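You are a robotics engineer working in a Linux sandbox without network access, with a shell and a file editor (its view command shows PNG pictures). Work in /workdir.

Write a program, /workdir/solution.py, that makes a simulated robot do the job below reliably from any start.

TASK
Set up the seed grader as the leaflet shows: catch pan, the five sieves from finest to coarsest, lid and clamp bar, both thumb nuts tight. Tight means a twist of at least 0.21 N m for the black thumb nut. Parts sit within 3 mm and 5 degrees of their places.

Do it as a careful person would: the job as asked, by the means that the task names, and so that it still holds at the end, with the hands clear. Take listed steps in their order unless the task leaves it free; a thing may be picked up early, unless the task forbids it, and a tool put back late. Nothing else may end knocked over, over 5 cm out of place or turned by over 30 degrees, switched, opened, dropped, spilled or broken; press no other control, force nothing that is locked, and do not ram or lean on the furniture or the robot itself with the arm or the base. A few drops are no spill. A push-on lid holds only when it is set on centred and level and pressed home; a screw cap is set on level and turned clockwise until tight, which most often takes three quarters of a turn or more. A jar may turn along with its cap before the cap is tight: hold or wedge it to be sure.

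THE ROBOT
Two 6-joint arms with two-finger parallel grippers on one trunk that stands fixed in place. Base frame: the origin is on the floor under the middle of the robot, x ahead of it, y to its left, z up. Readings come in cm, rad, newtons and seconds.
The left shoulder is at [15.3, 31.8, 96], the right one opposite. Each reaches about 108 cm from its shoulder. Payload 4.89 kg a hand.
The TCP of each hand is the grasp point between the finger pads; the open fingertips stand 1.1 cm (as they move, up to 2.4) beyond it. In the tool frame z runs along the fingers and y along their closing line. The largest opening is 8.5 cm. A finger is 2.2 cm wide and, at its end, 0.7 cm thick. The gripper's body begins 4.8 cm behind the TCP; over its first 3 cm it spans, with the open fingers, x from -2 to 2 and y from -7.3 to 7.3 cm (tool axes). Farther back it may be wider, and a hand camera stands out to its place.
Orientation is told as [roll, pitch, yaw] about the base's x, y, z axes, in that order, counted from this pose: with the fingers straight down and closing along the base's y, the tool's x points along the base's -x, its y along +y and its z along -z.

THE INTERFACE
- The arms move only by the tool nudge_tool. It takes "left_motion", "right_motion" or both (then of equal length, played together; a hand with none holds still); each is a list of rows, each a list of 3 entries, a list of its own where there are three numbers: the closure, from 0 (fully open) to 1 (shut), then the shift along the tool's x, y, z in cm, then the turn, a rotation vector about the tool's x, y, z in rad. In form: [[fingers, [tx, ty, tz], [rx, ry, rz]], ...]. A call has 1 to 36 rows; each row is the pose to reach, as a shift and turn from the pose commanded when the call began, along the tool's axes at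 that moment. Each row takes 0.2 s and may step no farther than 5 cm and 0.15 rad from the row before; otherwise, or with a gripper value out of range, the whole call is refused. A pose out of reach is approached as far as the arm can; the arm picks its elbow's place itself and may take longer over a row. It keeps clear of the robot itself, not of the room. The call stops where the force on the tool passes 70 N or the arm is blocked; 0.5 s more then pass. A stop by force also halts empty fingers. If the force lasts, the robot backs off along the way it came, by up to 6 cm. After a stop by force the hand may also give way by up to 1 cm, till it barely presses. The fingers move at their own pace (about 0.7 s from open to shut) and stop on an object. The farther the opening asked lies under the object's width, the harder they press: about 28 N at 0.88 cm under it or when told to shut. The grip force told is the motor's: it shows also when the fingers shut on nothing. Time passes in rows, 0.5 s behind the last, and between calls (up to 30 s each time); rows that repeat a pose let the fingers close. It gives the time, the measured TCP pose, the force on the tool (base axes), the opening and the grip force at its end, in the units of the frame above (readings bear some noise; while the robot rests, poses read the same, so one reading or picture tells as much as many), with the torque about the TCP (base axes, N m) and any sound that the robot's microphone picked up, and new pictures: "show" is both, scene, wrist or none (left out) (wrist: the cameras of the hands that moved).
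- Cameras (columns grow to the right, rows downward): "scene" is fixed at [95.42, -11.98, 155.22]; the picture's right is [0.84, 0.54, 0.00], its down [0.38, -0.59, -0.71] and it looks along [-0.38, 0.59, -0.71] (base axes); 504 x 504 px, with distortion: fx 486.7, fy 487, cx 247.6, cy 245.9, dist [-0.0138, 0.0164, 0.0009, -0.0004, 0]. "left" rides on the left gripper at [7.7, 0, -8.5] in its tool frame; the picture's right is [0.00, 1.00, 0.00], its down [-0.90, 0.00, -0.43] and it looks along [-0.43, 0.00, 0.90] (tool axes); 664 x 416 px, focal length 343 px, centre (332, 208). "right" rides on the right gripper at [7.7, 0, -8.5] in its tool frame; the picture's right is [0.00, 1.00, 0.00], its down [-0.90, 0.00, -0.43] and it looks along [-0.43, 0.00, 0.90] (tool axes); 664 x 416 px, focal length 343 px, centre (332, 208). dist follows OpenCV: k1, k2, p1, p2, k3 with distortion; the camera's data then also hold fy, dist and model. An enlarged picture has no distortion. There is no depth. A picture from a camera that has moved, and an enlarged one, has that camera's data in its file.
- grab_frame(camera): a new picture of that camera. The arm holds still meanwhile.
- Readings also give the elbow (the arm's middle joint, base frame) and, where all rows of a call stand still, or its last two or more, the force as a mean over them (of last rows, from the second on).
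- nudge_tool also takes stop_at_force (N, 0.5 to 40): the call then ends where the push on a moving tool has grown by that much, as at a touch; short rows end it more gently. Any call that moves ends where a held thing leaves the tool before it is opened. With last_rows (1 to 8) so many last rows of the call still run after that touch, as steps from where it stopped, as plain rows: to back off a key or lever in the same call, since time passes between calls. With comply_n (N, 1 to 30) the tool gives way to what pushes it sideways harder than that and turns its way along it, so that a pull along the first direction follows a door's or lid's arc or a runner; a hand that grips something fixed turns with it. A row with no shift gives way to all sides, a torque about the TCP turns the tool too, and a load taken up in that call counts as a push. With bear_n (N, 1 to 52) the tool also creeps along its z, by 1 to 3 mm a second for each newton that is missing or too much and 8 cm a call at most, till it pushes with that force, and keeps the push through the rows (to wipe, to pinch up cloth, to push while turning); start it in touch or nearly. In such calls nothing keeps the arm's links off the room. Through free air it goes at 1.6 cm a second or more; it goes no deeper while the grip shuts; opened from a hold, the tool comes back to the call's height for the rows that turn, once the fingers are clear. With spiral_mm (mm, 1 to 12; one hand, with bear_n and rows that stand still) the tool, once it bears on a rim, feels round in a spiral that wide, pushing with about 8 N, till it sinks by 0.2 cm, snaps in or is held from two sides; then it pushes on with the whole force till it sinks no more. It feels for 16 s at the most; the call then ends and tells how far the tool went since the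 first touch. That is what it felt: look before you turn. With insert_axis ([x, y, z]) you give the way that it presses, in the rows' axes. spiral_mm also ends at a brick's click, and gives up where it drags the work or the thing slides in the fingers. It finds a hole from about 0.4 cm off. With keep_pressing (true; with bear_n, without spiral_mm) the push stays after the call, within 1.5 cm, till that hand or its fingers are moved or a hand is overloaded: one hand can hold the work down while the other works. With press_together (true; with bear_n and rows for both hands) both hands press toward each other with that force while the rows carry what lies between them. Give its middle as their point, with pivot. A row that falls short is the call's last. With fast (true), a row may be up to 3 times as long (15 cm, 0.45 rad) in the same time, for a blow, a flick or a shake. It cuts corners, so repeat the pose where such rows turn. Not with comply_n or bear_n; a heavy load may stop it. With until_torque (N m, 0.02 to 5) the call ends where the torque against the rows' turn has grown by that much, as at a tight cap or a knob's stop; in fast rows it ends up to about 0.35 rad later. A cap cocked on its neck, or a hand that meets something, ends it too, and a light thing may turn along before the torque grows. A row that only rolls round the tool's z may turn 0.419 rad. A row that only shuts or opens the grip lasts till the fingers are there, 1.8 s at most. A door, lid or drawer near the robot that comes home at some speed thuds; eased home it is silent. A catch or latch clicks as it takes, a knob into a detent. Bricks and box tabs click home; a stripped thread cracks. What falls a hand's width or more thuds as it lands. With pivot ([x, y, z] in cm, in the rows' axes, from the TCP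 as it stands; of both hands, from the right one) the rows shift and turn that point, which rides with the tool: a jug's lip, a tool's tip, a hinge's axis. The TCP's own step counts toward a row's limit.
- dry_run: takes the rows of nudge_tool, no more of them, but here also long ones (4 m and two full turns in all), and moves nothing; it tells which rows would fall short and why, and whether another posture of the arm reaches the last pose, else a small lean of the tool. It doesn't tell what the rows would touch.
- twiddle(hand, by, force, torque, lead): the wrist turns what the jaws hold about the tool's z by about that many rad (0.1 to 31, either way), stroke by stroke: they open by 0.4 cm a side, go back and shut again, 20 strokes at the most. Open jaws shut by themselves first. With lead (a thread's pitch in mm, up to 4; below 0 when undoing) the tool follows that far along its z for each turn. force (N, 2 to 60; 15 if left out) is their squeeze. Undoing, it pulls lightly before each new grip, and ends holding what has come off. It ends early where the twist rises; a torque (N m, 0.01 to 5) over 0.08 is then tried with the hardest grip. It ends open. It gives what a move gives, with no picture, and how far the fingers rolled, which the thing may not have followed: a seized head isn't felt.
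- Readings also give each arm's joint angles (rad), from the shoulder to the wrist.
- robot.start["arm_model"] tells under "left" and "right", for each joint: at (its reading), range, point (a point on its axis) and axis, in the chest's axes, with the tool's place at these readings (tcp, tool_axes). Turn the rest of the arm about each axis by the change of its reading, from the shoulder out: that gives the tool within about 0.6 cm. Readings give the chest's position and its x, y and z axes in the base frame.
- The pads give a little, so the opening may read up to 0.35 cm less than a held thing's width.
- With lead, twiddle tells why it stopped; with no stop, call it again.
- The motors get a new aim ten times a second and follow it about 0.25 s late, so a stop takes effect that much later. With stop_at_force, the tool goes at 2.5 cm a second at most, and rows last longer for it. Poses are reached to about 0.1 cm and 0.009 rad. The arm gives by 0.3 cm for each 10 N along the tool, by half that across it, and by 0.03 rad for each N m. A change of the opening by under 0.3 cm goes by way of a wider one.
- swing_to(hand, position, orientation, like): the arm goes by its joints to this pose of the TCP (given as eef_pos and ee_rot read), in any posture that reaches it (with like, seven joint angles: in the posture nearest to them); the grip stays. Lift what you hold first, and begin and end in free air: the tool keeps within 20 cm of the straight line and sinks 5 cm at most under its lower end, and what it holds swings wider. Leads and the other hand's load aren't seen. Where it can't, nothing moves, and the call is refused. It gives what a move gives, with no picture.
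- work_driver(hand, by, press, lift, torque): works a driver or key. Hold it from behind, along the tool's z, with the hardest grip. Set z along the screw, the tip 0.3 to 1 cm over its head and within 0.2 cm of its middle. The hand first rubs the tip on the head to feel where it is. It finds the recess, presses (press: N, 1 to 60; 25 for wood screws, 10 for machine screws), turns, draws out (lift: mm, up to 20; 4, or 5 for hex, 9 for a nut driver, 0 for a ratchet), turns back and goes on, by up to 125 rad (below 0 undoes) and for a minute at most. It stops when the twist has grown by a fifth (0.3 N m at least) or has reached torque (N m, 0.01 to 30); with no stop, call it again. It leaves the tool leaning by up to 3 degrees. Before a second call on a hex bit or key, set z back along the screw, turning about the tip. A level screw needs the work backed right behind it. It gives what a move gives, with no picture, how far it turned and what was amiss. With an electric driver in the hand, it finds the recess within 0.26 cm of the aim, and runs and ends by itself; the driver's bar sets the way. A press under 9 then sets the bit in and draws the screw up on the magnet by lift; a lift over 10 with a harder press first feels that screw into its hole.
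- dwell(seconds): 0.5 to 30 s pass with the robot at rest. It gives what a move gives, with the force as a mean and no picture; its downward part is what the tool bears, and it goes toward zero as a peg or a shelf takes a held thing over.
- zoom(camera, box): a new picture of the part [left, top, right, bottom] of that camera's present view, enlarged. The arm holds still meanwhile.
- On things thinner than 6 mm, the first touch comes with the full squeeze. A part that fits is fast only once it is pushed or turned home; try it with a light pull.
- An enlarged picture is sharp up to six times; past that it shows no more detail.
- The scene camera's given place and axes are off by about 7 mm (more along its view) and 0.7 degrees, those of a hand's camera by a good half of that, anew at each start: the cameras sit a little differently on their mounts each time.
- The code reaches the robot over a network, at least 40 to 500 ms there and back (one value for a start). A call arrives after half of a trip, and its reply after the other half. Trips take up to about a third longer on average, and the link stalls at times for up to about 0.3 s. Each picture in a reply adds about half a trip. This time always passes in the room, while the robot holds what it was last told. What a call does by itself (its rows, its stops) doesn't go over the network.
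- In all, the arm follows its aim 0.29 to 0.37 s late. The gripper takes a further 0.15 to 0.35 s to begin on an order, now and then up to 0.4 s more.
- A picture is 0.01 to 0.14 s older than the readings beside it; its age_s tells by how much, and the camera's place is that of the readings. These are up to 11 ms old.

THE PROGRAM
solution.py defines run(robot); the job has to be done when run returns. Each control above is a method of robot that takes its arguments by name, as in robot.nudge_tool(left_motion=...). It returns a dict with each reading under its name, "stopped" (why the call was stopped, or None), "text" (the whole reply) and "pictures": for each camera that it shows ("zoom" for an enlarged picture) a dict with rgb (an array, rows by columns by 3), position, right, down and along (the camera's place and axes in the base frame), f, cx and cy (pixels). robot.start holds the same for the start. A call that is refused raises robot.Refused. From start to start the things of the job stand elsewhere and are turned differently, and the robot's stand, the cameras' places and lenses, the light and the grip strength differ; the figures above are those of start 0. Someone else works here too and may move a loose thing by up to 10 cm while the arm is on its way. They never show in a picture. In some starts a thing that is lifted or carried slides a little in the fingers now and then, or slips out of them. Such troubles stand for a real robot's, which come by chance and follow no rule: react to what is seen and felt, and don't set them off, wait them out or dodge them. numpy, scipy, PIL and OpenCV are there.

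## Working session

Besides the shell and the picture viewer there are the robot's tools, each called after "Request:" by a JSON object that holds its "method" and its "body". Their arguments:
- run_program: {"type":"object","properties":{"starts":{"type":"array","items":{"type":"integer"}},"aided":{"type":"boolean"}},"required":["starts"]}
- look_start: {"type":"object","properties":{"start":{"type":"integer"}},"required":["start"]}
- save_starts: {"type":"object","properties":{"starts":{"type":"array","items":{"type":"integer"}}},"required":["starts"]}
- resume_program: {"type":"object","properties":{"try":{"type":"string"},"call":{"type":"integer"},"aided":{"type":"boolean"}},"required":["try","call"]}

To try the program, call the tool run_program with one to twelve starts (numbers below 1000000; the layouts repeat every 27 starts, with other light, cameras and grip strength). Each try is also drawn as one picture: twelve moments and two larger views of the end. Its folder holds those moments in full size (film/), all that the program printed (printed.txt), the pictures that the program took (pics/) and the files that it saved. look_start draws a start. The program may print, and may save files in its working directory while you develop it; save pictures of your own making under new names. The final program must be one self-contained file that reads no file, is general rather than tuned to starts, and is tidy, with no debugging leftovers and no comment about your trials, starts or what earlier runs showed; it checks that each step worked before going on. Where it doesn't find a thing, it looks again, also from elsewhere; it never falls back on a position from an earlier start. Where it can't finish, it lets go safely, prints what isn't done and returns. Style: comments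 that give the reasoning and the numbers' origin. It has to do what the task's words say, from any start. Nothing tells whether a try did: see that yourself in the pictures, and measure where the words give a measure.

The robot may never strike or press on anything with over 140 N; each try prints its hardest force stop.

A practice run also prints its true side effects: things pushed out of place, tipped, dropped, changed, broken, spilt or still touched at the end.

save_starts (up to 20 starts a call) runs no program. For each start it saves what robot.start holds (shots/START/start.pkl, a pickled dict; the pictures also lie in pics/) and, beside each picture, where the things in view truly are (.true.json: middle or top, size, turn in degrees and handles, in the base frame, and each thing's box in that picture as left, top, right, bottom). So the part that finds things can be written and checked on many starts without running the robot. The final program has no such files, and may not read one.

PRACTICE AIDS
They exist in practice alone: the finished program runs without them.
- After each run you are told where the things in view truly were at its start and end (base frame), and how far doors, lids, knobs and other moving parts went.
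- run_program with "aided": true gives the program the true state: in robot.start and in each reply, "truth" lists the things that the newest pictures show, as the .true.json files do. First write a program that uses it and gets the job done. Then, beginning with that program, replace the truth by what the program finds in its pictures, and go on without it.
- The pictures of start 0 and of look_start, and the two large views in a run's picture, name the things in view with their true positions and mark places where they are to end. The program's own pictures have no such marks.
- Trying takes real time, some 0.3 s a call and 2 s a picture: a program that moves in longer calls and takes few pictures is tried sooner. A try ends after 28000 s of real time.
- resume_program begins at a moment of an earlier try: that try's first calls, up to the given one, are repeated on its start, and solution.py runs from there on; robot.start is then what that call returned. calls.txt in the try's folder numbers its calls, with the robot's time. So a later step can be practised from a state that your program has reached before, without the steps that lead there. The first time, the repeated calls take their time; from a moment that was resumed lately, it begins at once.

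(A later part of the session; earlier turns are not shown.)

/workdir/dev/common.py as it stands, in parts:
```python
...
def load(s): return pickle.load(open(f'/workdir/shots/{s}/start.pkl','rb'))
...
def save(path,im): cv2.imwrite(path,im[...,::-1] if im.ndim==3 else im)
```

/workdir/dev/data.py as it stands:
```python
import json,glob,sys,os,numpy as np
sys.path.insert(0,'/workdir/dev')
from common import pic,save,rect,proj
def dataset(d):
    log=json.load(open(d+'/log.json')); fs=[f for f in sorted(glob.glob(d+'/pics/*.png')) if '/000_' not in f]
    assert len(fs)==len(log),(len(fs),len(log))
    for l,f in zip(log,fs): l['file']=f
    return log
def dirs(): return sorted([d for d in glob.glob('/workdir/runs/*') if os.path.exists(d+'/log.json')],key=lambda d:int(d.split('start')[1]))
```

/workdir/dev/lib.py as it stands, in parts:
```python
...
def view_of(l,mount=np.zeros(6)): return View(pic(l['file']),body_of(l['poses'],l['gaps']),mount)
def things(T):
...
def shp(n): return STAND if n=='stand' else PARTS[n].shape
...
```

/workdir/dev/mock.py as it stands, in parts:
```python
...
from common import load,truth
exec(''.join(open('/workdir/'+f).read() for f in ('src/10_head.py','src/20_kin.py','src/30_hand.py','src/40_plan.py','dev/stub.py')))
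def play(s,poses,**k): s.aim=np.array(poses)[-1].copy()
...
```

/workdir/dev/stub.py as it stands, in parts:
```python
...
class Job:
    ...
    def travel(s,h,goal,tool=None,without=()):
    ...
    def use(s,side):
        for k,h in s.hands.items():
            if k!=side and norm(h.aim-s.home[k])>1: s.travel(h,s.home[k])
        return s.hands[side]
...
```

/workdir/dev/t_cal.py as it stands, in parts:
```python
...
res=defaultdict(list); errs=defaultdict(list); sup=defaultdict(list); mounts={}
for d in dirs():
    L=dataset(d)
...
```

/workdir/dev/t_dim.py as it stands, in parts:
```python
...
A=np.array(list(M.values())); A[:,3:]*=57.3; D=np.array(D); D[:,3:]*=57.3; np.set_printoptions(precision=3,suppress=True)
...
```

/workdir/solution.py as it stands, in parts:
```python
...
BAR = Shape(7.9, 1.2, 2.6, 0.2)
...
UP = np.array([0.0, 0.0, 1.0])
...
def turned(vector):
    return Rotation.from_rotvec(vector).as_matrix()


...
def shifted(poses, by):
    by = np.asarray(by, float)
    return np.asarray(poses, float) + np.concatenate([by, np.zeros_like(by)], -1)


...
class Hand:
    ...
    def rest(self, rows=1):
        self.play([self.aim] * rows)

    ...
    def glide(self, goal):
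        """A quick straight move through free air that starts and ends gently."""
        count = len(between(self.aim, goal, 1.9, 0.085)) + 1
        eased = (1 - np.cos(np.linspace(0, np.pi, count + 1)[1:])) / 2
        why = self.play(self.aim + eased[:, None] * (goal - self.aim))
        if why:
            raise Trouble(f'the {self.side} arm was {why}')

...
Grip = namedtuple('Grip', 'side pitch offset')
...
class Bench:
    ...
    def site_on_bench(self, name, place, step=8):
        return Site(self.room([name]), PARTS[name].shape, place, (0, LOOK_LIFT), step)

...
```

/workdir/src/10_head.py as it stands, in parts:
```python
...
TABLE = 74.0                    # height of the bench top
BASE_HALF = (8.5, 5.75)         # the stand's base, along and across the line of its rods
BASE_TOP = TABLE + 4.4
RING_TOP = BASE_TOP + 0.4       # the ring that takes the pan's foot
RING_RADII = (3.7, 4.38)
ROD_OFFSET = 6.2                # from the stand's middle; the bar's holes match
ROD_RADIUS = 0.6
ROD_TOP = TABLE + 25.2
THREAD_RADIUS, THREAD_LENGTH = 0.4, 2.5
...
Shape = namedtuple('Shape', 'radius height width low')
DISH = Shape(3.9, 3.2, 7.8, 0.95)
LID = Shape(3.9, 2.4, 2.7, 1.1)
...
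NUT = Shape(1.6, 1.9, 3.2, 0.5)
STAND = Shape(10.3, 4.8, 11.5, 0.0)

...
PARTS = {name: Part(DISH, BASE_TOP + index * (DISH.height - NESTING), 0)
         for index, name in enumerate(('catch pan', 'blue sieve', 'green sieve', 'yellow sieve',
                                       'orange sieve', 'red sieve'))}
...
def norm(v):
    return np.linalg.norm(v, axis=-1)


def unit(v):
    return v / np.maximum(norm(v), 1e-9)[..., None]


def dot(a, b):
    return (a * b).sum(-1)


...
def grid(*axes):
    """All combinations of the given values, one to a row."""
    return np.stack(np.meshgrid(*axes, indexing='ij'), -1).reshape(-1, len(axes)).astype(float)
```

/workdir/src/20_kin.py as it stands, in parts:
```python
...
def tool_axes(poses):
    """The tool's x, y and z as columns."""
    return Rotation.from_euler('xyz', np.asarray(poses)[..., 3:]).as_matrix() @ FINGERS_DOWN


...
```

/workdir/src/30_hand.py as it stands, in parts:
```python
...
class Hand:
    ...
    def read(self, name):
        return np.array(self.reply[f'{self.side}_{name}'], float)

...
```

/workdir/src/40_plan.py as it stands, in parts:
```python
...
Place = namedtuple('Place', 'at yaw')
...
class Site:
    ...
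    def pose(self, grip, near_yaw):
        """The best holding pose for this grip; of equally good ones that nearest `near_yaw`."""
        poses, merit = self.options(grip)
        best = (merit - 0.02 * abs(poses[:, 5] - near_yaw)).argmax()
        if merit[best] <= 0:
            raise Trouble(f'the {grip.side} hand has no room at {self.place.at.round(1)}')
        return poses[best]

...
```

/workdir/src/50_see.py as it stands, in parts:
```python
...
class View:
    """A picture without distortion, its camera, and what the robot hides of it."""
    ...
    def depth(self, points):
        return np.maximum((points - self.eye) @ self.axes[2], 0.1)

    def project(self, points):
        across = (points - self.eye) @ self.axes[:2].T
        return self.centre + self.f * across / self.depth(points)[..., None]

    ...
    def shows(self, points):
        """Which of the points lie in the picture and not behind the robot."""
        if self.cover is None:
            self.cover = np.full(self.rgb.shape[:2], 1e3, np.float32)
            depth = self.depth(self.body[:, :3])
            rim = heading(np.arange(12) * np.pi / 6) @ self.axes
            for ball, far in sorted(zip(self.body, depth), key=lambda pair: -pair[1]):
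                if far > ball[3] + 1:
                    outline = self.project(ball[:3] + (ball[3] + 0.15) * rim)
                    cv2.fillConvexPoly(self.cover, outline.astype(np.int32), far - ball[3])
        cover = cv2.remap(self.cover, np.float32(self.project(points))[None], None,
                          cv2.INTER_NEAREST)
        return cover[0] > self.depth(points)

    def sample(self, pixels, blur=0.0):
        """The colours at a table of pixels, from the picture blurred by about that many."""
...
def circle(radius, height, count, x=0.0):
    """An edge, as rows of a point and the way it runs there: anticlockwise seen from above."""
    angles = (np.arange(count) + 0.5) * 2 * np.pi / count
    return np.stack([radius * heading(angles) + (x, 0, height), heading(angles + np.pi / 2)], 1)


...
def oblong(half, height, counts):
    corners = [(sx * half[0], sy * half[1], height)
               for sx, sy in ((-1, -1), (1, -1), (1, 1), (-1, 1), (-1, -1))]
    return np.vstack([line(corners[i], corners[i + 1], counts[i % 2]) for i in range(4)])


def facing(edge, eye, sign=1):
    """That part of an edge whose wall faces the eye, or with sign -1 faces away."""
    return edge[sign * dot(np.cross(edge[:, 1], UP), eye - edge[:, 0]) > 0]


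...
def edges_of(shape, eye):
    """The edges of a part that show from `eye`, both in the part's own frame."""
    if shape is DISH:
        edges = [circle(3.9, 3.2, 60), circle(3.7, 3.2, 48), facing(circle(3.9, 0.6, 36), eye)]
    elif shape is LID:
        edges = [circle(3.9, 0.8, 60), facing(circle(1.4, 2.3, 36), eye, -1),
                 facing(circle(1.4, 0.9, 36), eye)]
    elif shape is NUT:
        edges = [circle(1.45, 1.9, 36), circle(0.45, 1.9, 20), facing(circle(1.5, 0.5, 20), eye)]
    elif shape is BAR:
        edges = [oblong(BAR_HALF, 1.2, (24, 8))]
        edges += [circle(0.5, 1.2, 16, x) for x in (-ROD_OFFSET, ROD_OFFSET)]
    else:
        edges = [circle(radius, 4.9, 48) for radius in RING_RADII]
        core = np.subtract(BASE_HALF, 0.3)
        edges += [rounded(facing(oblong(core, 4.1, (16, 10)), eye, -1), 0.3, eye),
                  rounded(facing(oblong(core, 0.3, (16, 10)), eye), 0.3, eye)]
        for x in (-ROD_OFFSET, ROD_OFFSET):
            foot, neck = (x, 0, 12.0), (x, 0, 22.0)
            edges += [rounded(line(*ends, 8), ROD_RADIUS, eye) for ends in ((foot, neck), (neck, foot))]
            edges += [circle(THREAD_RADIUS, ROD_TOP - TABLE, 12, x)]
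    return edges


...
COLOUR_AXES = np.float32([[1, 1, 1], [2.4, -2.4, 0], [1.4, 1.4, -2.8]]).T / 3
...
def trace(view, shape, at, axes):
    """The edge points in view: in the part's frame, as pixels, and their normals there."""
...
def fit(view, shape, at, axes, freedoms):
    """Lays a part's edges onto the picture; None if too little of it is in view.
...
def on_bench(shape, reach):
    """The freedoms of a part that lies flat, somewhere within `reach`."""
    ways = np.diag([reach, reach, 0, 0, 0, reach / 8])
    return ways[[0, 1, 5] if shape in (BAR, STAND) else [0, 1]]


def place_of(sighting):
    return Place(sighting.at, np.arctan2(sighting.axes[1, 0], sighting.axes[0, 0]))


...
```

Request:
{"method": "run_program", "body": {"starts": [13,15,18,20,21,25], "aided": true}}

```text
start 13: the program ran to its end; ended at 163 s after 66 calls; force stops 0; side effects: none; picture: runs/018_start13/film.png
truly, at the start (base frame, cm): seed grader stand middle [91.5, -12.9, 86.6], turned -84.0 degrees; catch pan middle [87.4, 3.6, 75.6], turned -84.0 degrees; blue sieve middle [76.5, -27.0, 75.6], turned 41.0 degrees; green sieve middle [93.5, 16.0, 75.6], turned -173.0 degrees; yellow sieve middle [92.9, -32.4, 75.6], turned -139.0 degrees; orange sieve middle [101.5, 4.0, 75.6], turned -74.0 degrees; red sieve middle [79.7, -39.8, 75.6], turned -113.0 degrees; white sieve lid middle [76.1, 19.5, 75.2], turned -64.0 degrees; clamp bar middle [78.9, -11.9, 74.6], turned -100.0 degrees; black thumb nut middle [67.1, -3.0, 74.9], turned 75.0 degrees; black thumb nut middle [79.3, -0.8, 74.9], turned -88.0 degrees; grey cage middle [82.5, 33.5, 76.1], turned -90.0 degrees; grey cage middle [89.0, 33.5, 76.1], turned -90.0 degrees; orange nozzle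 middle [80.5, 43.2, 76.8], turned -90.0 degrees
truly, at the end (base frame, cm): seed grader stand middle [91.5, -12.9, 86.6], turned -84.0 degrees; catch pan middle [87.4, 3.6, 75.6], turned -84.0 degrees; blue sieve middle [76.5, -27.0, 75.6], turned 41.0 degrees; green sieve middle [93.5, 16.0, 75.6], turned -173.0 degrees; yellow sieve middle [92.9, -32.4, 75.6], turned -139.0 degrees; orange sieve middle [101.5, 4.0, 75.6], turned -74.0 degrees; red sieve middle [79.7, -39.8, 75.6], turned -113.0 degrees; white sieve lid middle [76.1, 19.5, 75.2], turned -64.0 degrees; clamp bar middle [78.9, -11.9, 74.6], turned -100.0 degrees; black thumb nut middle [67.1, -3.0, 74.9], turned 75.0 degrees; black thumb nut middle [79.3, -0.8, 74.9], turned -88.0 degrees; grey cage middle [82.5, 33.5, 76.1], turned -90.0 degrees; grey cage middle [89.0, 33.5, 76.1], turned -90.0 degrees; grey cage middle [95.5, 33.5, 76.1], turned -90.0 degrees; orange nozzle middle [80.5, 43.2, 76.8], turned -90.0 degrees; nozzle block middle [80.5, 47.5, 75.0], turned -90.0 degrees

start 15: the program ran to its end; ended at 96 s after 47 calls; force stops 0; side effects: none; picture: runs/018_start15/film.png
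truly, at the start (base frame, cm): seed grader stand middle [64.6, 57.1, 86.6], turned -119.0 degrees; catch pan middle [56.9, 70.4, 75.6], turned -58.0 degrees; blue sieve middle [87.4, 40.8, 75.6], turned -93.0 degrees; green sieve middle [43.8, 82.7, 75.6], turned -158.0 degrees; yellow sieve middle [69.9, 40.0, 75.6], turned -132.0 degrees; orange sieve middle [34.8, 71.2, 75.6], turned 1.0 degrees; red sieve middle [78.5, 29.1, 75.6], turned 83.0 degrees; white sieve lid middle [53.5, 42.7, 75.2], turned 24.0 degrees; clamp bar middle [42.2, 54.0, 74.6], turned -78.0 degrees; black thumb nut middle [61.1, 35.5, 74.9], turned 29.0 degrees; black thumb nut middle [85.5, 22.6, 74.9], turned -173.0 degrees; grey cage middle [27.6, 82.0, 76.1], turned -45.0 degrees; grey cage middle [32.2, 86.6, 76.1], turned -45.0 degrees; grey cage middle [36.8, 91.2, 76.1], turned -45.0 degrees; orange nozzle middle [19.3, 87.5, 76.8], turned -45.0 degrees; orange nozzle middle [16.2, 90.5, 76.8], turned -45.0 degrees
truly, at the end (base frame, cm): seed grader stand middle [64.6, 57.1, 86.6], turned -119.0 degrees; catch pan middle [56.9, 70.4, 75.6], turned -58.0 degrees; blue sieve middle [87.4, 40.8, 75.6], turned -93.0 degrees; green sieve middle [43.8, 82.7, 75.6], turned -158.0 degrees; yellow sieve middle [69.9, 40.0, 75.6], turned -132.0 degrees; orange sieve middle [34.8, 71.2, 75.6], turned 1.0 degrees; red sieve middle [78.5, 29.1, 75.6], turned 83.0 degrees; white sieve lid middle [53.5, 42.7, 75.2], turned 24.0 degrees; clamp bar middle [42.2, 54.0, 74.6], turned -78.0 degrees; black thumb nut middle [61.1, 35.5, 74.9], turned 29.0 degrees; black thumb nut middle [85.5, 22.6, 74.9], turned -173.0 degrees; grey cage middle [27.6, 82.0, 76.1], turned -45.0 degrees;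 grey cage middle [32.2, 86.6, 76.1], turned -45.0 degrees; grey cage middle [36.8, 91.2, 76.1], turned -45.0 degrees; nozzle block middle [16.2, 90.5, 75.0], turned -45.0 degrees; black end cap middle [7.8, 87.7, 74.9], turned -45.0 degrees

start 18: the program ran to its end; ended at 126 s after 61 calls; force stops 0; side effects: none; picture: runs/018_start18/film.png
truly, at the start (base frame, cm): seed grader stand middle [90.0, -5.9, 86.6], turned -94.0 degrees; catch pan middle [73.8, 20.2, 75.6], turned -137.0 degrees; blue sieve middle [94.5, -27.9, 75.6], turned -158.0 degrees; green sieve middle [86.8, 24.9, 75.6], turned -174.0 degrees; yellow sieve middle [96.3, -43.2, 75.6], turned 49.0 degrees; orange sieve middle [95.2, 10.7, 75.6], turned -54.0 degrees; red sieve middle [72.4, -8.5, 75.6], turned 27.0 degrees; white sieve lid middle [68.7, 5.8, 75.2], turned -136.0 degrees; clamp bar middle [80.5, -7.0, 74.6], turned -90.0 degrees; black thumb nut middle [72.9, -39.8, 74.9], turned 171.0 degrees; black thumb nut middle [75.1, -19.7, 74.9], turned -130.0 degrees
truly, at the end (base frame, cm): seed grader stand middle [90.0, -5.9, 86.6], turned -94.0 degrees; catch pan middle [73.8, 20.2, 75.6], turned -137.0 degrees; blue sieve middle [94.5, -27.9, 75.6], turned -158.0 degrees; green sieve middle [86.8, 24.9, 75.6], turned -174.0 degrees; yellow sieve middle [96.3, -43.2, 75.6], turned 49.0 degrees; orange sieve middle [95.2, 10.7, 75.6], turned -54.0 degrees; red sieve middle [72.4, -8.5, 75.6], turned 27.0 degrees; white sieve lid middle [68.7, 5.8, 75.2], turned -136.0 degrees; clamp bar middle [80.5, -7.0, 74.6], turned -90.0 degrees; black thumb nut middle [72.9, -39.8, 74.9], turned 171.0 degrees; black thumb nut middle [75.1, -19.7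, 74.9], turned -130.0 degrees; grey cage middle [89.0, 38.5, 76.1], turned -90.0 degrees; grey cage middle [82.5, 38.5, 76.1], turned -90.0 degrees; grey cage middle [95.5, 38.5, 76.1], turned -90.0 degrees; orange nozzle middle [80.5, 48.2, 76.8], turned -90.0 degrees; orange nozzle middle [80.5, 52.5, 76.8], turned -90.0 degrees

start 20: the program ran to its end; ended at 130 s after 64 calls; force stops 0; side effects: none; picture: runs/018_start20/film.png
truly, at the start (base frame, cm): seed grader stand middle [92.2, -8.2, 86.6], turned 102.0 degrees; catch pan middle [92.7, 24.2, 75.6], turned 6.0 degrees; blue sieve middle [65.6, -11.1, 75.6], turned 90.0 degrees; green sieve middle [69.8, 21.8, 75.6], turned 140.0 degrees; yellow sieve middle [73.6, -36.7, 75.6], turned 125.0 degrees; orange sieve middle [92.7, 10.2, 75.6], turned -64.0 degrees; red sieve middle [74.3, -23.6, 75.6], turned 20.0 degrees; white sieve lid middle [77.0, 9.3, 75.2], turned 162.0 degrees; clamp bar middle [76.5, -8.5, 74.6], turned 86.0 degrees; black thumb nut middle [86.3, -38.9, 74.9], turned -17.0 degrees; black thumb nut middle [69.9, 0.0, 74.9], turned -169.0 degrees
truly, at the end (base frame, cm): seed grader stand middle [92.2, -8.2, 86.6], turned 102.0 degrees; catch pan middle [92.7, 24.2, 75.6], turned 6.0 degrees; blue sieve middle [65.6, -11.1, 75.6], turned 90.0 degrees; green sieve middle [69.8, 21.8, 75.6], turned 140.0 degrees; yellow sieve middle [73.6, -36.7, 75.6], turned 125.0 degrees; orange sieve middle [92.7, 10.2, 75.6], turned -64.0 degrees; red sieve middle [74.3, -23.6, 75.6], turned 20.0 degrees; white sieve lid middle [77.0, 9.3, 75.2], turned 162.0 degrees; clamp bar middle [76.5, -8.5, 74.6], turned 86.0 degrees; black thumb nut middle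 [86.3, -38.9, 74.9], turned -17.0 degrees; black thumb nut middle [69.9, 0.0, 74.9], turned -169.0 degrees; grey cage middle [77.5, 38.5, 76.1], turned -90.0 degrees; grey cage middle [84.0, 38.5, 76.1], turned -90.0 degrees; grey cage middle [90.5, 38.5, 76.1], turned -90.0 degrees; nozzle block middle [75.5, 52.5, 75.0], turned -90.0 degrees

start 21: the program ran to its end; ended at 86 s after 51 calls; force stops 0; side effects: none; picture: runs/018_start21/film.png
truly, at the start (base frame, cm): seed grader stand middle [70.1, 50.9, 86.6], turned 42.0 degrees; catch pan middle [57.3, 62.7, 75.6], turned 14.0 degrees; blue sieve middle [79.3, 42.0, 75.6], turned -48.0 degrees; green sieve middle [49.6, 77.7, 75.6], turned -26.0 degrees; yellow sieve middle [98.7, 31.2, 75.6], turned -139.0 degrees; orange sieve middle [63.5, 73.1, 75.6], turned 37.0 degrees; red sieve middle [56.3, 40.6, 75.6], turned 29.0 degrees; white sieve lid middle [48.8, 49.4, 75.2], turned 36.0 degrees; clamp bar middle [89.2, 23.4, 74.6], turned 165.0 degrees; black thumb nut middle [88.4, 37.6, 74.9], turned -68.0 degrees; black thumb nut middle [72.0, 36.0, 74.9], turned 109.0 degrees; grey cage middle [34.6, 75.0, 76.1], turned -45.0 degrees; grey cage middle [39.2, 79.6, 76.1], turned -45.0 degrees; orange nozzle middle [26.4, 80.4, 76.8], turned -45.0 degrees; grey cage middle [43.8, 84.2, 76.1], turned -45.0 degrees; nozzle block middle [23.3, 83.4, 75.0], turned -45.0 degrees
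truly, at the end (base frame, cm): seed grader stand middle [70.1, 50.9, 86.6], turned 42.0 degrees; catch pan middle [55.1, 67.8, 75.6], turned 14.0 degrees; blue sieve middle [79.3, 42.0, 75.6], turned -48.0 degrees; green sieve middle [49.6, 77.7, 75.6], turned -26.0 degrees; yellow sieve middle [98.7, 31.2, 75.6], turned -139.0 degrees; orange sieve middle [63.5, 73.1, 75.6], turned 37.0 degrees; red sieve middle [56.3, 40.6, 75.6], turned 29.0 degrees; white sieve lid middle [48.8, 49.4, 75.2], turned 36.0 degrees; clamp bar middle [89.2, 23.4, 74.6], turned 165.0 degrees; black thumb nut middle [88.4, 37.6, 74.9], turned -68.0 degrees; black thumb nut middle [72.0, 36.0, 74.9], turned 109.0 degrees; grey cage middle [43.8, 84.2, 76.1], turned -45.0 degrees; grey cage middle [39.2, 79.6, 76.1], turned -45.0 degrees; grey cage middle [34.6, 75.0, 76.1], turned -45.0 degrees; orange nozzle middle [26.4, 80.4, 76.8], turned -45.0 degrees; orange nozzle middle [23.3, 83.4, 76.8], turned -45.0 degrees

start 25: the program ran to its end; ended at 131 s after 61 calls; force stops 0; side effects: none; picture: runs/018_start25/film.png
truly, at the start (base frame, cm): seed grader stand middle [88.3, -16.7, 86.6], turned -164.0 degrees; catch pan middle [66.4, -17.5, 75.6], turned -163.0 degrees; blue sieve middle [93.6, -35.8, 75.6], turned 80.0 degrees; green sieve middle [103.0, 18.9, 75.6], turned 35.0 degrees; yellow sieve middle [85.7, -52.8, 75.6], turned -32.0 degrees; orange sieve middle [84.4, -0.5, 75.6], turned -65.0 degrees; red sieve middle [71.1, -28.7, 75.6], turned -80.0 degrees; white sieve lid middle [68.5, 2.6, 75.2], turned 66.0 degrees; clamp bar middle [75.2, -14.1, 74.6], turned -94.0 degrees; black thumb nut middle [64.6, -45.5, 74.9], turned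 -62.0 degrees; black thumb nut middle [62.5, -34.3, 74.9], turned -130.0 degrees
truly, at the end (base frame, cm): seed grader stand middle [88.3, -16.7, 86.6], turned -164.0 degrees; catch pan middle [66.4, -17.5, 75.6], turned -163.0 degrees; blue sieve middle [93.6, -35.8, 75.6], turned 80.0 degrees; green sieve middle [103.0, 18.9, 75.6], turned 35.0 degrees; yellow sieve middle [85.7, -52.8, 75.6], turned -32.0 degrees; orange sieve middle [84.4, -0.5, 75.6], turned -65.0 degrees; red sieve middle [71.1, -28.7, 75.6], turned -80.0 degrees; white sieve lid middle [68.5, 2.6, 75.2], turned 66.0 degrees; clamp bar middle [75.2, -14.1, 74.6], turned -94.0 degrees; black thumb nut middle [64.6, -45.5, 74.9], turned -62.0 degrees; black thumb nut middle [62.5, -34.3, 74.9], turned -130.0 degrees; grey cage middle [90.5, 28.5, 76.1], turned -90.0 degrees; grey cage middle [84.0, 28.5, 76.1], turned -90.0 degrees; grey cage middle [77.5, 28.5, 76.1], turned -90.0 degrees; orange nozzle middle [75.5, 38.2, 76.8], turned -90.0 degrees; orange nozzle middle [75.5, 42.5, 76.8], turned -90.0 degrees
```

```bash
cd /workdir/dev && python3 - <<'EOF'
from lib import *
np.set_printoptions(precision=2,suppress=True,linewidth=200)
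for d in [d for d in dirs() if '018_' in d]:
    L=[l for l in dataset(d) if l['cam']=='left']; A=[]
    for l in L:
        p=pic(l['file']); pose=np.array(l['poses']['left']); R=tool_axes(pose); C=np.array([p['right'],p['down'],p['along']])@R
        if not A: C0=C
        A.append([*((p['position']-pose[:3])@R),*Rotation.from_matrix(C0.T@C).as_rotvec()*57.3,p['age_s']])
    print(d[-8:],np.mean(A,0),np.std(A,0))
EOF
sed -i "s/^for d in dirs():/for d in [d for d in dirs() if os.environ.get('R','') in d]:/" t_dim.py; sed -i 's/\[::3\]/[::2]/' t_int.py; R=018_ python3 t_dim.py v | head -12; python3 t_int.py
```

```text
_start13 [ 7.72 -0.02 -8.44  0.11  0.02  0.05  0.12] [0.04 0.09 0.02 0.08 0.05 0.05 0.01]
_start15 [ 7.64  0.02 -8.44  0.02 -0.03 -0.03  0.04] [0.05 0.04 0.01 0.04 0.04 0.04 0.01]
_start18 [ 7.64  0.03 -8.47 -0.13 -0.06 -0.11  0.04] [0.06 0.06 0.03 0.07 0.07 0.05 0.01]
_start20 [ 7.7   0.04 -8.47 -0.07 -0.14 -0.05  0.03] [0.07 0.05 0.02 0.06 0.07 0.04 0.01]
_start21 [ 7.65  0.01 -8.46  0.01 -0.03 -0.03  0.13] [0.04 0.07 0.01 0.06 0.07 0.04 0.01]
_start25 [ 7.66  0.01 -8.44 -0.09  0.03  0.02  0.03] [0.04 0.06 0.02 0.07 0.03 0.04 0.  ]
_start13 l [-0.03 -0.24  0.04] [ 0.36  0.26 -0.49] [-0.05  0.06 -0.4 ] r 0.37 rms 0.059
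_start13 r [-0.35  0.09  0.47] [ 0.36 -0.22 -0.18] [-0.    0.05 -0.37] r 0.38 rms 0.056
_start15 l [ 0.05  0.25 -0.36] [-0.33 -0.36  0.01] [-0.03 -0.   -0.35] r 0.36 rms 0.073
_start18 l [0.   0.33 0.09] [ 0.02 -0.06  0.01] [ 0.07  0.19 -0.44] r 0.37 rms 0.059
_start18 r [-0.08 -0.26 -0.16] [-0.06  0.5   0.3 ] [ 0.14  0.09 -0.26] r 0.48 rms 0.053
_start20 l [-0.23 -0.09 -0.24] [-0.15  0.3  -0.2 ] [ 0.02  0.09 -0.49] r 0.37 rms 0.064
_start20 r [ 0.01 -0.11 -0.03] [-0.13  0.03 -0.21] [-0.02  0.11 -0.29] r 0.44 rms 0.052
_start21 l [ 0.09 -0.02  0.11] [ 0.12 -0.18 -0.01] [-0.02  0.1  -0.41] r 0.35 rms 0.087
_start25 l [ 0.02 -0.05 -0.64] [-0.21 -0.08  0.1 ] [-0.1  -0.08 -0.37] r 0.38 rms 0.086
_start25 r [-0.2   0.    0.04] [-0.18 -0.18 -0.19] [ 0.13  0.01 -0.35] r 0.38 rms 0.054
mean mount [-0.071 -0.008 -0.068 -0.019  0.002 -0.086] [0.136 0.182 0.286 0.224 0.257 0.204]
stand-only minus all [ 0.013  0.061 -0.376 -0.004 -0.019  0.017] [0.074 0.069 0.064 0.085 0.101 0.178]
_start13 l 343.4 [-0.03 -0.24  0.04] [ 0.37  0.26 -0.49] [0. 0. 0. 0.] mad 0.383 rms 0.059 [-0.03 -0.05]
_start13 l 343.4 [-0.   -0.29 -0.1 ] [ 0.36  0.4  -0.53] [ 0.82  1.18 -0.42  0.97] mad 0.398 rms 0.074 [-0.05 -0.06]
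_start13 l 343.4 [-0.04 -0.18 -0.12] [ 0.41  0.25 -0.54] [-0. -0.  0.  0.] mad 0.323 rms 0.146 [ 0.04 -0.13]
     [ 0.02  0.07  0.15  0.05 -0.1  -0.07 -0.11] [0.13 0.11 0.09 0.13 0.13 0.19]
_start15 l 343.4 [ 0.07  0.23 -0.38] [-0.36 -0.37  0.01] [ 0. -0. -0.  0.] mad 0.412 rms 0.073 [-0.04  0.09]
_start15 l 343.4 [ 0.05  0.23 -0.42] [-0.25 -0.43  0.01] [ 0.03 -0.47 -0.67  1.18] mad 0.407 rms 0.072 [-0.04  0.09]
_start15 l 343.4 [ 0.06  0.19 -0.52] [-0.48 -0.35  0.01] [-0.  0. -0. -0.] mad 0.309 rms 0.104 [-0.    0.05]
     [ 0.02  0.09  0.09  0.08  0.01 -0.03  0.04 -0.12 -0.16 -0.02  0.03 -0.04 -0.01] [0.12 0.14 0.07 0.19 0.11 0.08]
_start18 r 343.4 [-0.06 -0.27 -0.19] [-0.08  0.48  0.3 ] [ 0. -0.  0.  0.] mad 0.506 rms 0.053 [0.03 0.01]
_start18 r 343.4 [-0.08 -0.26 -0.28] [-0.01  0.36  0.32] [ 0.64 -0.95 -0.26  1.83] mad 0.463 rms 0.056 [ 0.05 -0.  ]
_start18 r 343.4 [ 0.   -0.23 -0.32] [-0.03  0.37  0.26] [-0.  0. -0.  0.] mad 0.407 rms 0.152 [0.06 0.14]
     [-0.04 -0.09  0.05  0.12 -0.07 -0.08  0.05 -0.05] [0.11 0.13 0.07 0.13 0.15 0.13]
_start20 r 343.4 [ 0.02 -0.07 -0.06] [-0.09  0.01 -0.18] [ 0.  0. -0.  0.] mad 0.475 rms 0.067 [-0.04  0.06]
_start20 r 343.4 [ 0.02 -0.07 -0.07] [-0.03  0.02 -0.19] [-0.09  0.03 -0.41  0.83] mad 0.463 rms 0.065 [-0.04  0.06]
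_start20 r 343.4 [ 0.05 -0.13 -0.21] [-0.1   0.09 -0.5 ] [ 0.  0. -0. -0.] mad 0.384 rms 0.120 [-0.06 -0.01]
     [-0.01  0.06  0.02 -0.03  0.01 -0.03 -0.03 -0.1 ] [0.06 0.1  0.04 0.07 0.15 0.1 ]
_start25 l 343.4 [ 0.02 -0.06 -0.64] [-0.22 -0.08  0.09] [-0.  0. -0.  0.] mad 0.390 rms 0.086 [0.12 0.  ]
_start25 l 343.4 [ 0.02 -0.05 -0.46] [ 0.11 -0.12  0.1 ] [-2.53 -0.27 -2.14  1.5 ] mad 0.364 rms 0.086 [ 0.09 -0.03]
_start25 l 343.4 [-0.05 -0.07 -0.69] [-0.32  0.03  0.08] [-0. -0. -0. -0.] mad 0.315 rms 0.240 [ 0.13 -0.29]
     [ 0.06  0.12  0.26 -0.15 -0.07] [0.1  0.1  0.14 0.08 0.05 0.03]
```

```bash
cd /workdir && cat > dev/rep_run.py <<'EOF'
def run(robot):
    np.set_printoptions(precision=3,suppress=True,linewidth=200)
    J=Job(robot,robot.start['truth']); h=J.use('left'); b=J.bench; n='clamp bar'
    p=b.site_on_bench(n,b.loose[n]).pose(Grip('left',0,0),0); p=shifted(p,8*UP); J.travel(h,p)
    def look(tag):
        a=h.pose; P=robot.grab_frame(camera='left')['pictures']['left']; h.reply=robot.dwell(seconds=1); c=h.pose; Q=robot.grab_frame(camera='left')['pictures']['left']; out=[]
        for q,pose in ((P,a),(Q,c)):
            v=View(q,np.zeros((0,4))); s=fit(v,BAR,b.loose[n].at,turned(b.loose[n].yaw*UP),on_bench(BAR,1)); s=fit(v,BAR,s.at,s.axes,np.diag([.3,.3,1,0,0,0])[:3]); s=fit(v,BAR,s.at,s.axes,on_bench(BAR,.2))
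            out+=[(np.array(q['position'])-pose[:3])@tool_axes(pose),s.at-b.loose[n].at,np.degrees(place_of(s).yaw).round(2)]
        print(tag,(a-p)[:3],(c-a)[:3],*out)
    for i in range(4): h.rest(3); look('rest')
    for k,d in ((0,4),(1,4),(2,3),(5,.5),(4,.2)):
        for sg in (1,-1):
            q=p.copy(); q[k]+=sg*d; h.glide(q); h.glide(p); look('%d%+d'%(k,sg))
EOF
cat src/[1-5]*.py dev/stub.py dev/rep_run.py > solution.py
```

```text
(no output)
```

Request:
{"method": "run_program", "body": {"starts": [2], "aided": true}}

```text
start 2: the program ran to its end; ended at 70 s after 69 calls; force stops 0; side effects: none; picture: runs/019_start2/film.png
truly, at the start (base frame, cm): seed grader stand middle [62.1, 50.4, 86.6], turned 149.0 degrees; catch pan middle [48.6, 67.8, 75.6], turned -65.0 degrees; blue sieve middle [68.2, 63.4, 75.6], turned 129.0 degrees; green sieve middle [44.9, 81.7, 75.6], turned 22.0 degrees; yellow sieve middle [82.2, 32.8, 75.6], turned 51.0 degrees; orange sieve middle [61.8, 71.6, 75.6], turned -54.0 degrees; red sieve middle [88.8, 44.7, 75.6], turned -92.0 degrees; white sieve lid middle [38.9, 60.2, 75.2], turned 94.0 degrees; clamp bar middle [50.0, 44.5, 74.6], turned -57.0 degrees; black thumb nut middle [77.6, 41.8, 74.9], turned -151.0 degrees; black thumb nut middle [71.7, 27.9, 74.9], turned -104.0 degrees; grey cage middle [27.6, 82.0, 76.1], turned -45.0 degrees
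truly, at the end (base frame, cm): seed grader stand middle [62.1, 50.4, 86.6], turned 149.0 degrees; catch pan middle [48.6, 67.8, 75.6], turned -65.0 degrees; blue sieve middle [68.2, 63.4, 75.6], turned 129.0 degrees; green sieve middle [44.9, 81.7, 75.6], turned 22.0 degrees; yellow sieve middle [82.2, 32.8, 75.6], turned 51.0 degrees; orange sieve middle [61.8, 71.6, 75.6], turned -54.0 degrees; red sieve middle [88.8, 44.7, 75.6], turned -92.0 degrees; white sieve lid middle [38.9, 60.2, 75.2], turned 94.0 degrees; clamp bar middle [50.0, 44.5, 74.6], turned -57.0 degrees; black thumb nut middle [77.6, 41.8, 74.9], turned -151.0 degrees; black thumb nut middle [71.7, 27.9, 74.9], turned -104.0 degrees
rest [-0.01   0.05  -0.023] [0.   0.01 0.  ] [ 7.731  0.062 -8.465] [-0.248  0.219 -0.034] -57.77 [ 7.723  0.056 -8.465] [-0.246  0.215 -0.04 ] -57.76
rest [-0.01   0.06  -0.023] [ 0.   -0.01  0.  ] [ 7.723  0.056 -8.465] [-0.244  0.216 -0.037] -57.77 [ 7.731  0.062 -8.465] [-0.247  0.22  -0.038] -57.76
rest [-0.01   0.06  -0.023] [0. 0. 0.] [ 7.723  0.056 -8.465] [-0.248  0.219 -0.029] -57.78 [ 7.723  0.056 -8.465] [-0.246  0.216 -0.038] -57.77
rest [-0.01   0.06  -0.023] [0. 0. 0.] [ 7.723  0.056 -8.465] [-0.245  0.215 -0.036] -57.77 [ 7.723  0.056 -8.465] [-0.247  0.218 -0.028] -57.79
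0+1 [ 0.01  -0.06   0.047] [ 0.01  0.   -0.01] [ 7.736  0.101 -8.475] [-0.243  0.233 -0.022] -57.74 [ 7.753  0.084 -8.46 ] [-0.254  0.231 -0.039] -57.73
0-1 [-0.05   0.     0.017] [-0.01  0.    0.  ] [ 7.728  0.032 -8.44 ] [-0.264  0.209 -0.047] -57.76 [ 7.742  0.029 -8.44 ] [-0.263  0.214 -0.043] -57.79
1+1 [-0.04  -0.04  -0.053] [0.01 0.03 0.  ] [ 7.753  0.048 -8.45 ] [-0.278  0.221 -0.024] -57.75 [ 7.745  0.043 -8.45 ] [-0.272  0.217 -0.008] -57.77
1-1 [-0.03  -0.01  -0.033] [ 0.   -0.01  0.  ] [ 7.733  0.034 -8.486] [-0.275  0.216 -0.037] -57.75 [ 7.742  0.029 -8.48 ] [-0.274  0.213 -0.036] -57.73
2+1 [-0.04  -0.06  -0.013] [0.   0.   0.01] [ 7.756  0.062 -8.44 ] [-0.266  0.212 -0.036] -57.75 [ 7.761  0.054 -8.44 ] [-0.272  0.213 -0.039] -57.75
2-1 [-0.02   0.06  -0.033] [-0.01  0.   -0.01] [ 7.75   0.051 -8.47 ] [-0.269  0.236 -0.026] -57.77 [ 7.745  0.043 -8.46 ] [-0.268  0.232 -0.027] -57.75
5+1 [-0.02   0.05  -0.023] [0. 0. 0.] [ 7.731  0.041 -8.476] [-0.271  0.236 -0.003] -57.78 [ 7.736  0.048 -8.476] [-0.273  0.238 -0.015] -57.76
5-1 [ 0.     0.04  -0.003] [ 0.    0.   -0.01] [ 7.734  0.032 -8.426] [-0.26   0.231 -0.063] -57.75 [ 7.729  0.04  -8.436] [-0.258  0.226 -0.054] -57.75
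4+1 [-0.01   0.     0.027] [0. 0. 0.] [ 7.751  0.074 -8.425] [-0.263  0.244 -0.025] -57.8 [ 7.751  0.074 -8.435] [-0.256  0.236 -0.042] -57.79
4-1 [ 0.04  -0.07   0.047] [-0.01  0.01 -0.01] [ 7.751  0.06  -8.465] [-0.26   0.244 -0.018] -57.76 [ 7.742  0.072 -8.465] [-0.258  0.24  -0.021] -57.77
```

```bash
cd /workdir && python3 - <<'EOF'
s=open('src/10_head.py').read()
s=s.replace("RING_TOP = BASE_TOP + 0.4       # the ring that takes the pan's foot\nRING_RADII = (3.7, 4.38)\n","")
s=s.replace("STAND = Shape(10.3, 4.8, 11.5, 0.0)","STAND = Shape(10.3, 5.0, 11.5, 0.0)")
open('src/10_head.py','w').write(s)
s=open('src/50_see.py').read()
s=s.replace("circle(radius, 4.9, 48) for radius in RING_RADII","circle(radius, 5.0, 48) for radius in (3.63, 4.3)")
s=s.replace("circle(1.45, 1.9, 36), circle(0.45, 1.9, 20), facing(circle(1.5, 0.5, 20), eye)","circle(1.42, 1.9, 36), circle(0.43, 1.9, 20), facing(circle(1.5, 0.6, 20), eye)")
s=s.replace("np.subtract(BASE_HALF, 0.3)","np.subtract(BASE_HALF, 0.45)").replace("oblong(core, 4.1, (16, 10)), eye, -1), 0.3, eye)","oblong(core, 3.95, (16, 10)), eye, -1), 0.45, eye)").replace("oblong(core, 0.3, (16, 10)), eye), 0.3, eye)","oblong(core, 0.45, (16, 10)), eye), 0.45, eye)")
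s=s.replace("circle(THREAD_RADIUS, ROD_TOP - TABLE, 12, x)","circle(0.33, ROD_TOP - TABLE, 12, x)").replace("circle(1.4, 2.3, 36)","circle(1.38, 2.3, 36)")
open('src/50_see.py','w').write(s)
EOF
cat > src/60_find.py <<'EOF'
# ------------------------------------------------------------------------------------------
# Finding things in pictures
# ------------------------------------------------------------------------------------------
MAP_STEP = 0.25                 # cm to a pixel of the maps that are searched


def likely_places(view, shape, middle, reach):
    """Places within `reach` of `middle` where the picture has edges like the part's top face.

    The picture is redrawn as a map at the height of that face, where its outline has the same
    size all over.  Edge directions are doubled, so it's all one which side is the brighter.
    """
    height = 0.8 if shape is LID else shape.height
    steps = np.arange(-reach - shape.radius, reach + shape.radius, MAP_STEP)
    points = grid(middle[0] + steps, middle[1] + steps, [TABLE + height])
    points = points.reshape(len(steps), len(steps), 3)
    blur = 0.4 * MAP_STEP * view.f / norm(view.eye - middle)
    colours = np.sqrt(view.sample(view.project(points), blur)) @ COLOUR_AXES
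    dx, dy = (cv2.Sobel(colours, -1, *order) for order in ((0, 1), (1, 0)))
    weight = view.shows(points) / (dot(dx, dx) + dot(dy, dy) + 0.02)
    field = [(dot(dx, dx) - dot(dy, dy)) * weight, 2 * dot(dx, dy) * weight]

    edges = np.vstack(edges_of(shape, 100 * UP))
    edges = edges[abs(edges[:, 0, 2] - height) < 0.1]
    size = int(shape.radius / MAP_STEP) + 2
    yaws = np.radians(np.arange(0, 180, 4 if shape is BAR else 180))
    matches = []
    for yaw in yaws:
        at, way = (edges @ turned(yaw * UP).T).transpose(1, 2, 0)
        cells = tuple(np.rint(at[:2] / MAP_STEP).astype(int) + size)
        matches.append(0)
        for part, values in zip(field, (way[1] ** 2 - way[0] ** 2, -2 * way[0] * way[1])):
            kernel = np.zeros((2 * size + 1,) * 2, np.float32)
            np.add.at(kernel, cells, values / len(edges))
            matches[-1] += cv2.filter2D(part, -1, kernel)
    match, which = np.max(matches, 0), np.argmax(matches, 0)
    peaks = np.argwhere((match == cv2.dilate(match, np.ones((9, 9)))) & (match > 0.2))
    peaks = sorted(map(tuple, peaks), key=lambda cell: -match[cell])[:16]
    turns = np.radians(np.arange(0, 180, 10 if shape is STAND else 180))
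    return [Place(points[cell] - height * UP, yaws[which[cell]] + turn)
            for cell in peaks for turn in turns], [match[cell] for cell in peaks for turn in turns]


def colour_of(seen, radius, height):
    """Median hue (degrees), saturation and brightness on a circle about a part's axis."""
    points = seen.at + circle(radius, height, 36)[:, 0] @ seen.axes.T
    points = points[seen.view.shows(points) | ~seen.view.shows(points).any()]
    colours = seen.view.sample(seen.view.project(points)[None])[0] ** (1 / 2.2) + 1e-3
    brightness = colours.max(1, keepdims=True)
    middle = np.median(colours / brightness, 0) * np.median(brightness)
    return cv2.cvtColor(np.float32([[middle]]), cv2.COLOR_RGB2HSV)[0, 0]


EOF
python3 - <<'EOF'
s=open('/workdir/src/50_see.py').read()
s=s.replace("""        cover = cv2.remap(self.cover, np.float32(self.project(points))[None], None,
                          cv2.INTER_NEAREST)
        return cover[0] > self.depth(points)
""","""        pixels = np.array(self.project(points), np.float32, ndmin=3)
        cover = cv2.remap(self.cover, pixels, None, cv2.INTER_NEAREST)
        return cover.reshape(points.shape[:-1]) > self.depth(points)
""")
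open('/workdir/src/50_see.py','w').write(s)
EOF
cat > dev/t_det.py <<'EOF'
from lib import *
rows=[]; miss=[]; t0=time.time(); nv=0
for d in dirs():
    L=dataset(d)
    for i,l in enumerate(L):
        if l['tag']=='scene': continue
        v=view_of(l); T=things(l['truth']); nv+=1; close=l['tag'] in PARTS
        for sh,sn in ((DISH,'dish'),(LID,'lid'),(NUT,'nut'),(BAR,'bar'),(STAND,'stand')):
            if close and shp(l['tag']) is not sh: continue
            P,m=likely_places(v,sh,np.array([*l['poses'][l['cam']][:2],74]) if close else T['stand'].at,12 if close else 55); S=[]
            for k,(p,mm) in enumerate(zip(P[:72],m)):
                s=fit(v,sh,p.at,turned(p.yaw*UP),on_bench(sh,0.8 if sh is STAND else .4))
                if s: S.append((s,mm,k))
            S.sort(key=lambda a:-a[0].support); keep=[]
            for s,mm,k in S:
                if any(norm(s.at-o.at)<2 for o in keep): continue
                keep.append(s); n=min(T,key=lambda n:norm(T[n].at-s.at))
                col=[colour_of(s,*c) for c in {'dish':[(3.7,2.8),(2,1)],'lid':[(2.9,.8),(.7,2.4),(4.8,0)],'nut':[(.95,1.9),(.1,1.9),(2.7,0)],'bar':[(.8,1.2),(5,0)],'stand':[(5.1,4.4),(2,4.4)]}[sn]]
                rows.append(dict(d=d,i=i,tag='close' if close else l['tag'],sh=sn,n=n,dist=norm(T[n].at-s.at),same=shp(n) is sh,sup=s.support,m=mm,rank=k,col=np.array(col),at=s.at,px=v.project(s.at),far=norm(s.at-T['stand'].at),share=trace(v,sh,s.at,s.axes)[3],res=v.f/v.depth(s.at),elev=unit(v.eye-s.at)[2]))
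            for n,p in T.items():
                if shp(n) is sh and not close and v.shows(p.at[None]+UP)[0] and trace(v,sh,p.at,turned(p.yaw*UP))[3]>.9 and not any(norm(p.at-o.at)<4 for o in keep): miss.append((d[-7:],i,n))
pickle.dump(rows,open('/workdir/dev/det.pkl','wb')); print(miss,(time.time()-t0)/nv)
EOF
cd dev; time python3 t_det.py
```

```text
[('_start1', 16, 'stand'), ('_start5', 5, 'first nut'), ('_start5', 6, 'second nut')] 1.0562872660131748
real	7m25.082s
user	7m11.477s
sys	0m13.796s
```

```bash
cd /workdir/dev; cat > t_det2.py <<'EOF'
import pickle,numpy as np
np.set_printoptions(precision=2,suppress=True,linewidth=200)
R=pickle.load(open('det.pkl','rb')); Q=[0,1,5,50,95,100]
for r in R: r['ok']=r['same'] and r['dist']<(3.8 if r['tag']=='tile' else 2.0)
for sh in ('dish','lid','nut','bar','stand'):
    for tag in ('tile','stand','close'):
        A=[r for r in R if r['sh']==sh and r['tag']==tag and r['share']>.8]
        if not A: continue
        T=[r for r in A if r['ok']]; F=[r for r in A if not r['ok']]; G=[r for r in F if r['dist']>6]
        print(sh,tag,len(T),'sup',np.percentile([r['sup'] for r in T],Q),'m',np.percentile([r['m'] for r in T],Q[:4]),'rank',max(r['rank'] for r in T),'| near false',np.sort([r['sup'] for r in F if r['dist']<=6])[-3:],'false',len(G),np.sort([r['sup'] for r in G])[::-1][[0,2,9,29] if len(G)>30 else slice(3)])
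for n in ['catch pan','blue sieve','green sieve','yellow sieve','orange sieve','red sieve','lid','first nut','clamp bar','stand']:
    C=np.array([r['col'] for r in R if r['ok'] and r['n']==n and r['sup']>.45]); h=(C[:,0,0]+40)%360-40
    print(n,'hue',np.percentile(h,[0,1,50,99,100]).round(),'sat',np.percentile(C[:,0,1],[0,1,50,99,100]),*([] if 'sieve' in n else [np.percentile(C[:,k,2]/C[:,0,2],[0,1,50,99,100]) for k in range(1,C.shape[1])]))
EOF
python3 t_det2.py
```

```text
dish tile 227 sup [0.24 0.25 0.31 0.58 0.75 0.84] m [0.42 0.45 0.55 0.88] rank 13 | near false [0.75 0.76 0.76] false 694 [0.38 0.37 0.34 0.29]
dish stand 443 sup [0.29 0.32 0.43 0.61 0.73 0.84] m [0.57 0.63 0.73 0.93] rank 9 | near false [0.69 0.69 0.72] false 836 [0.64 0.5  0.46 0.42]
dish close 139 sup [0.22 0.26 0.37 0.53 0.89 0.94] m [0.58 0.65 0.81 0.94] rank 1 | near false [0.24 0.26 0.26] false 307 [0.25 0.18 0.15 0.13]
lid tile 31 sup [0.12 0.12 0.13 0.87 0.97 0.97] m [0.25 0.27 0.32 0.97] rank 14 | near false [0.68 0.68 0.8 ] false 715 [0.64 0.63 0.56 0.33]
lid stand 59 sup [0.74 0.78 0.86 0.93 0.96 0.96] m [0.69 0.69 0.74 0.98] rank 10 | near false [0.67 0.68 0.69] false 811 [0.5  0.46 0.45 0.4 ]
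lid close 23 sup [0.04 0.11 0.35 0.56 0.94 0.96] m [0.25 0.4  0.93 0.98] rank 10 | near false [0.38 0.38 0.41] false 68 [0.22 0.17 0.12 0.08]
nut tile 78 sup [0.07 0.09 0.15 0.77 0.81 0.85] m [0.2  0.24 0.42 0.8 ] rank 14 | near false [0.56 0.57 0.58] false 849 [0.54 0.53 0.51 0.48]
nut stand 155 sup [0.23 0.31 0.63 0.77 0.83 0.85] m [0.43 0.45 0.7  0.81] rank 9 | near false [0.56 0.56 0.56] false 1243 [0.57 0.55 0.52 0.5 ]
nut close 50 sup [0.12 0.14 0.46 0.73 0.79 0.81] m [0.29 0.33 0.46 0.8 ] rank 3 | near false [0.36 0.38 0.44] false 198 [0.43 0.38 0.33 0.2 ]
bar tile 71 sup [0.12 0.14 0.2  0.56 0.94 0.96] m [0.27 0.3  0.32 0.5 ] rank 15 | near false [0.48 0.52 0.55] false 933 [0.55 0.52 0.48 0.46]
bar stand 91 sup [0.19 0.35 0.41 0.82 0.92 0.95] m [0.37 0.39 0.42 0.84] rank 14 | near false [0.46 0.47 0.47] false 1251 [0.54 0.53 0.49 0.47]
bar close 17 sup [0.29 0.32 0.43 0.71 0.88 0.89] m [0.65 0.65 0.67 0.81] rank 0 | near false [0.39 0.41 0.46] false 87 [0.36 0.32 0.28 0.23]
stand tile 24 sup [0.41 0.44 0.55 0.65 0.79 0.8 ] m [0.74 0.74 0.75 0.86] rank 45 | near false [0.36 0.37 0.37] false 52 [0.34 0.28 0.23 0.2 ]
stand stand 113 sup [0.48 0.49 0.55 0.71 0.79 0.83] m [0.72 0.76 0.8  0.98] rank 66 | near false [0.37 0.38 0.41] false 2 [0.29 0.27]
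catch pan hue [ 18.  23.  46. 248. 266.] sat [0.   0.01 0.06 0.21 0.26] [0.85 0.9  1.3  2.06 2.15]
blue sieve hue [  1.  40. 216. 220. 239.] sat [0.11 0.12 0.51 0.67 0.69]
green sieve hue [103. 104. 117. 129. 130.] sat [0.26 0.3  0.44 0.5  0.5 ]
yellow sieve hue [40. 41. 47. 60. 60.] sat [0.23 0.24 0.6  0.8  0.81]
orange sieve hue [22. 23. 25. 31. 33.] sat [0.4  0.43 0.66 0.82 0.83]
red sieve hue [ 2.  3.  7. 10. 10.] sat [0.43 0.47 0.66 0.76 0.76]
lid hue [-35. -23.  63. 310. 317.] sat [0.   0.   0.03 0.12 0.14] [0.27 0.27 0.39 0.75 0.83] [0.51 0.52 0.68 0.98 0.98]
first nut hue [ 26.  27.  49. 221. 224.] sat [0.01 0.02 0.07 0.18 0.19] [0.03 0.04 0.16 0.42 0.46] [1.11 1.13 1.85 2.46 2.49]
clamp bar hue [-35. -32.  75. 308. 316.] sat [0.   0.   0.02 0.12 0.13] [0.47 0.5  0.8  1.   2.29]
stand hue [ 57.  61. 122. 160. 165.] sat [0.07 0.09 0.18 0.27 0.28] [0.95 0.96 1.05 1.12 1.13]
```

```bash
cd /workdir/dev; cat > t_det3.py <<'EOF'
from lib import *
np.set_printoptions(precision=2,suppress=True,linewidth=200)
R=pickle.load(open('det.pkl','rb')); Q=[0,1,5,50]; seen=set()
for r in R:
    k=(r['d'],r['i'],r['n']); r['ok']=r['same'] and r['dist']<4.5 and k not in seen
    if r['ok']: seen.add(k)
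def crop(r):
    p=pic(dataset(r['d'])[r['i']]['file']); h=int(r['res']*{'nut':3.5,'bar':10,'stand':13}.get(r['sh'],7.5))
    im=cv2.resize(cv2.getRectSubPix(p['rgb'],(2*h,2*h),tuple(map(float,r['px']))),(160,160),interpolation=cv2.INTER_CUBIC)
    cv2.putText(im,'%.2f %.2f %d %.1f'%(r['sup'],r['m'],r['far'],r['dist']),(2,12),0,.42,(255,0,255),1); return im
rows=[]
for sh in ('dish','lid','nut','bar','stand'):
    A=[r for r in R if r['sh']==sh and r['tag']!='close' and r['share']>.8]
    T=sorted([r for r in A if r['ok']],key=lambda r:r['sup']); F=sorted([r for r in A if not r['ok'] and r['dist']>(9 if r['n'] in('stand','clamp bar') else 5)],key=lambda r:-r['sup'])
    print(sh,np.percentile([r['sup'] for r in T],Q),np.percentile([r['m'] for r in T],Q),'maxfar',max(r['far'] for r in T),'dist',np.percentile([r['dist'] for r in T if r['tag']=='tile'],[50,90,100]))
    rows+=[np.hstack([crop(r) for r in X[:12]]) for X in (T,F)]
save('t.png',np.vstack(rows))
EOF
python3 t_det3.py
```

```text
dish [0.3  0.34 0.44 0.62] [0.42 0.56 0.7  0.93] maxfar 41.34513597279377 dist [1.3  2.05 3.97]
lid [0.72 0.73 0.78 0.93] [0.66 0.67 0.72 0.98] maxfar 40.31337559818442 dist [1.08 1.61 3.94]
nut [0.18 0.27 0.64 0.77] [0.35 0.45 0.7  0.81] maxfar 41.781874679364904 dist [1.26 1.88 2.86]
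bar [0.37 0.59 0.65 0.85] [0.61 0.62 0.71 0.85] maxfar 41.48973133664686 dist [1.15 2.04 3.18]
stand [0.41 0.48 0.54 0.7 ] [0.72 0.74 0.78 0.98] maxfar 3.1220728234755186 dist [1.23 1.68 3.12]
```

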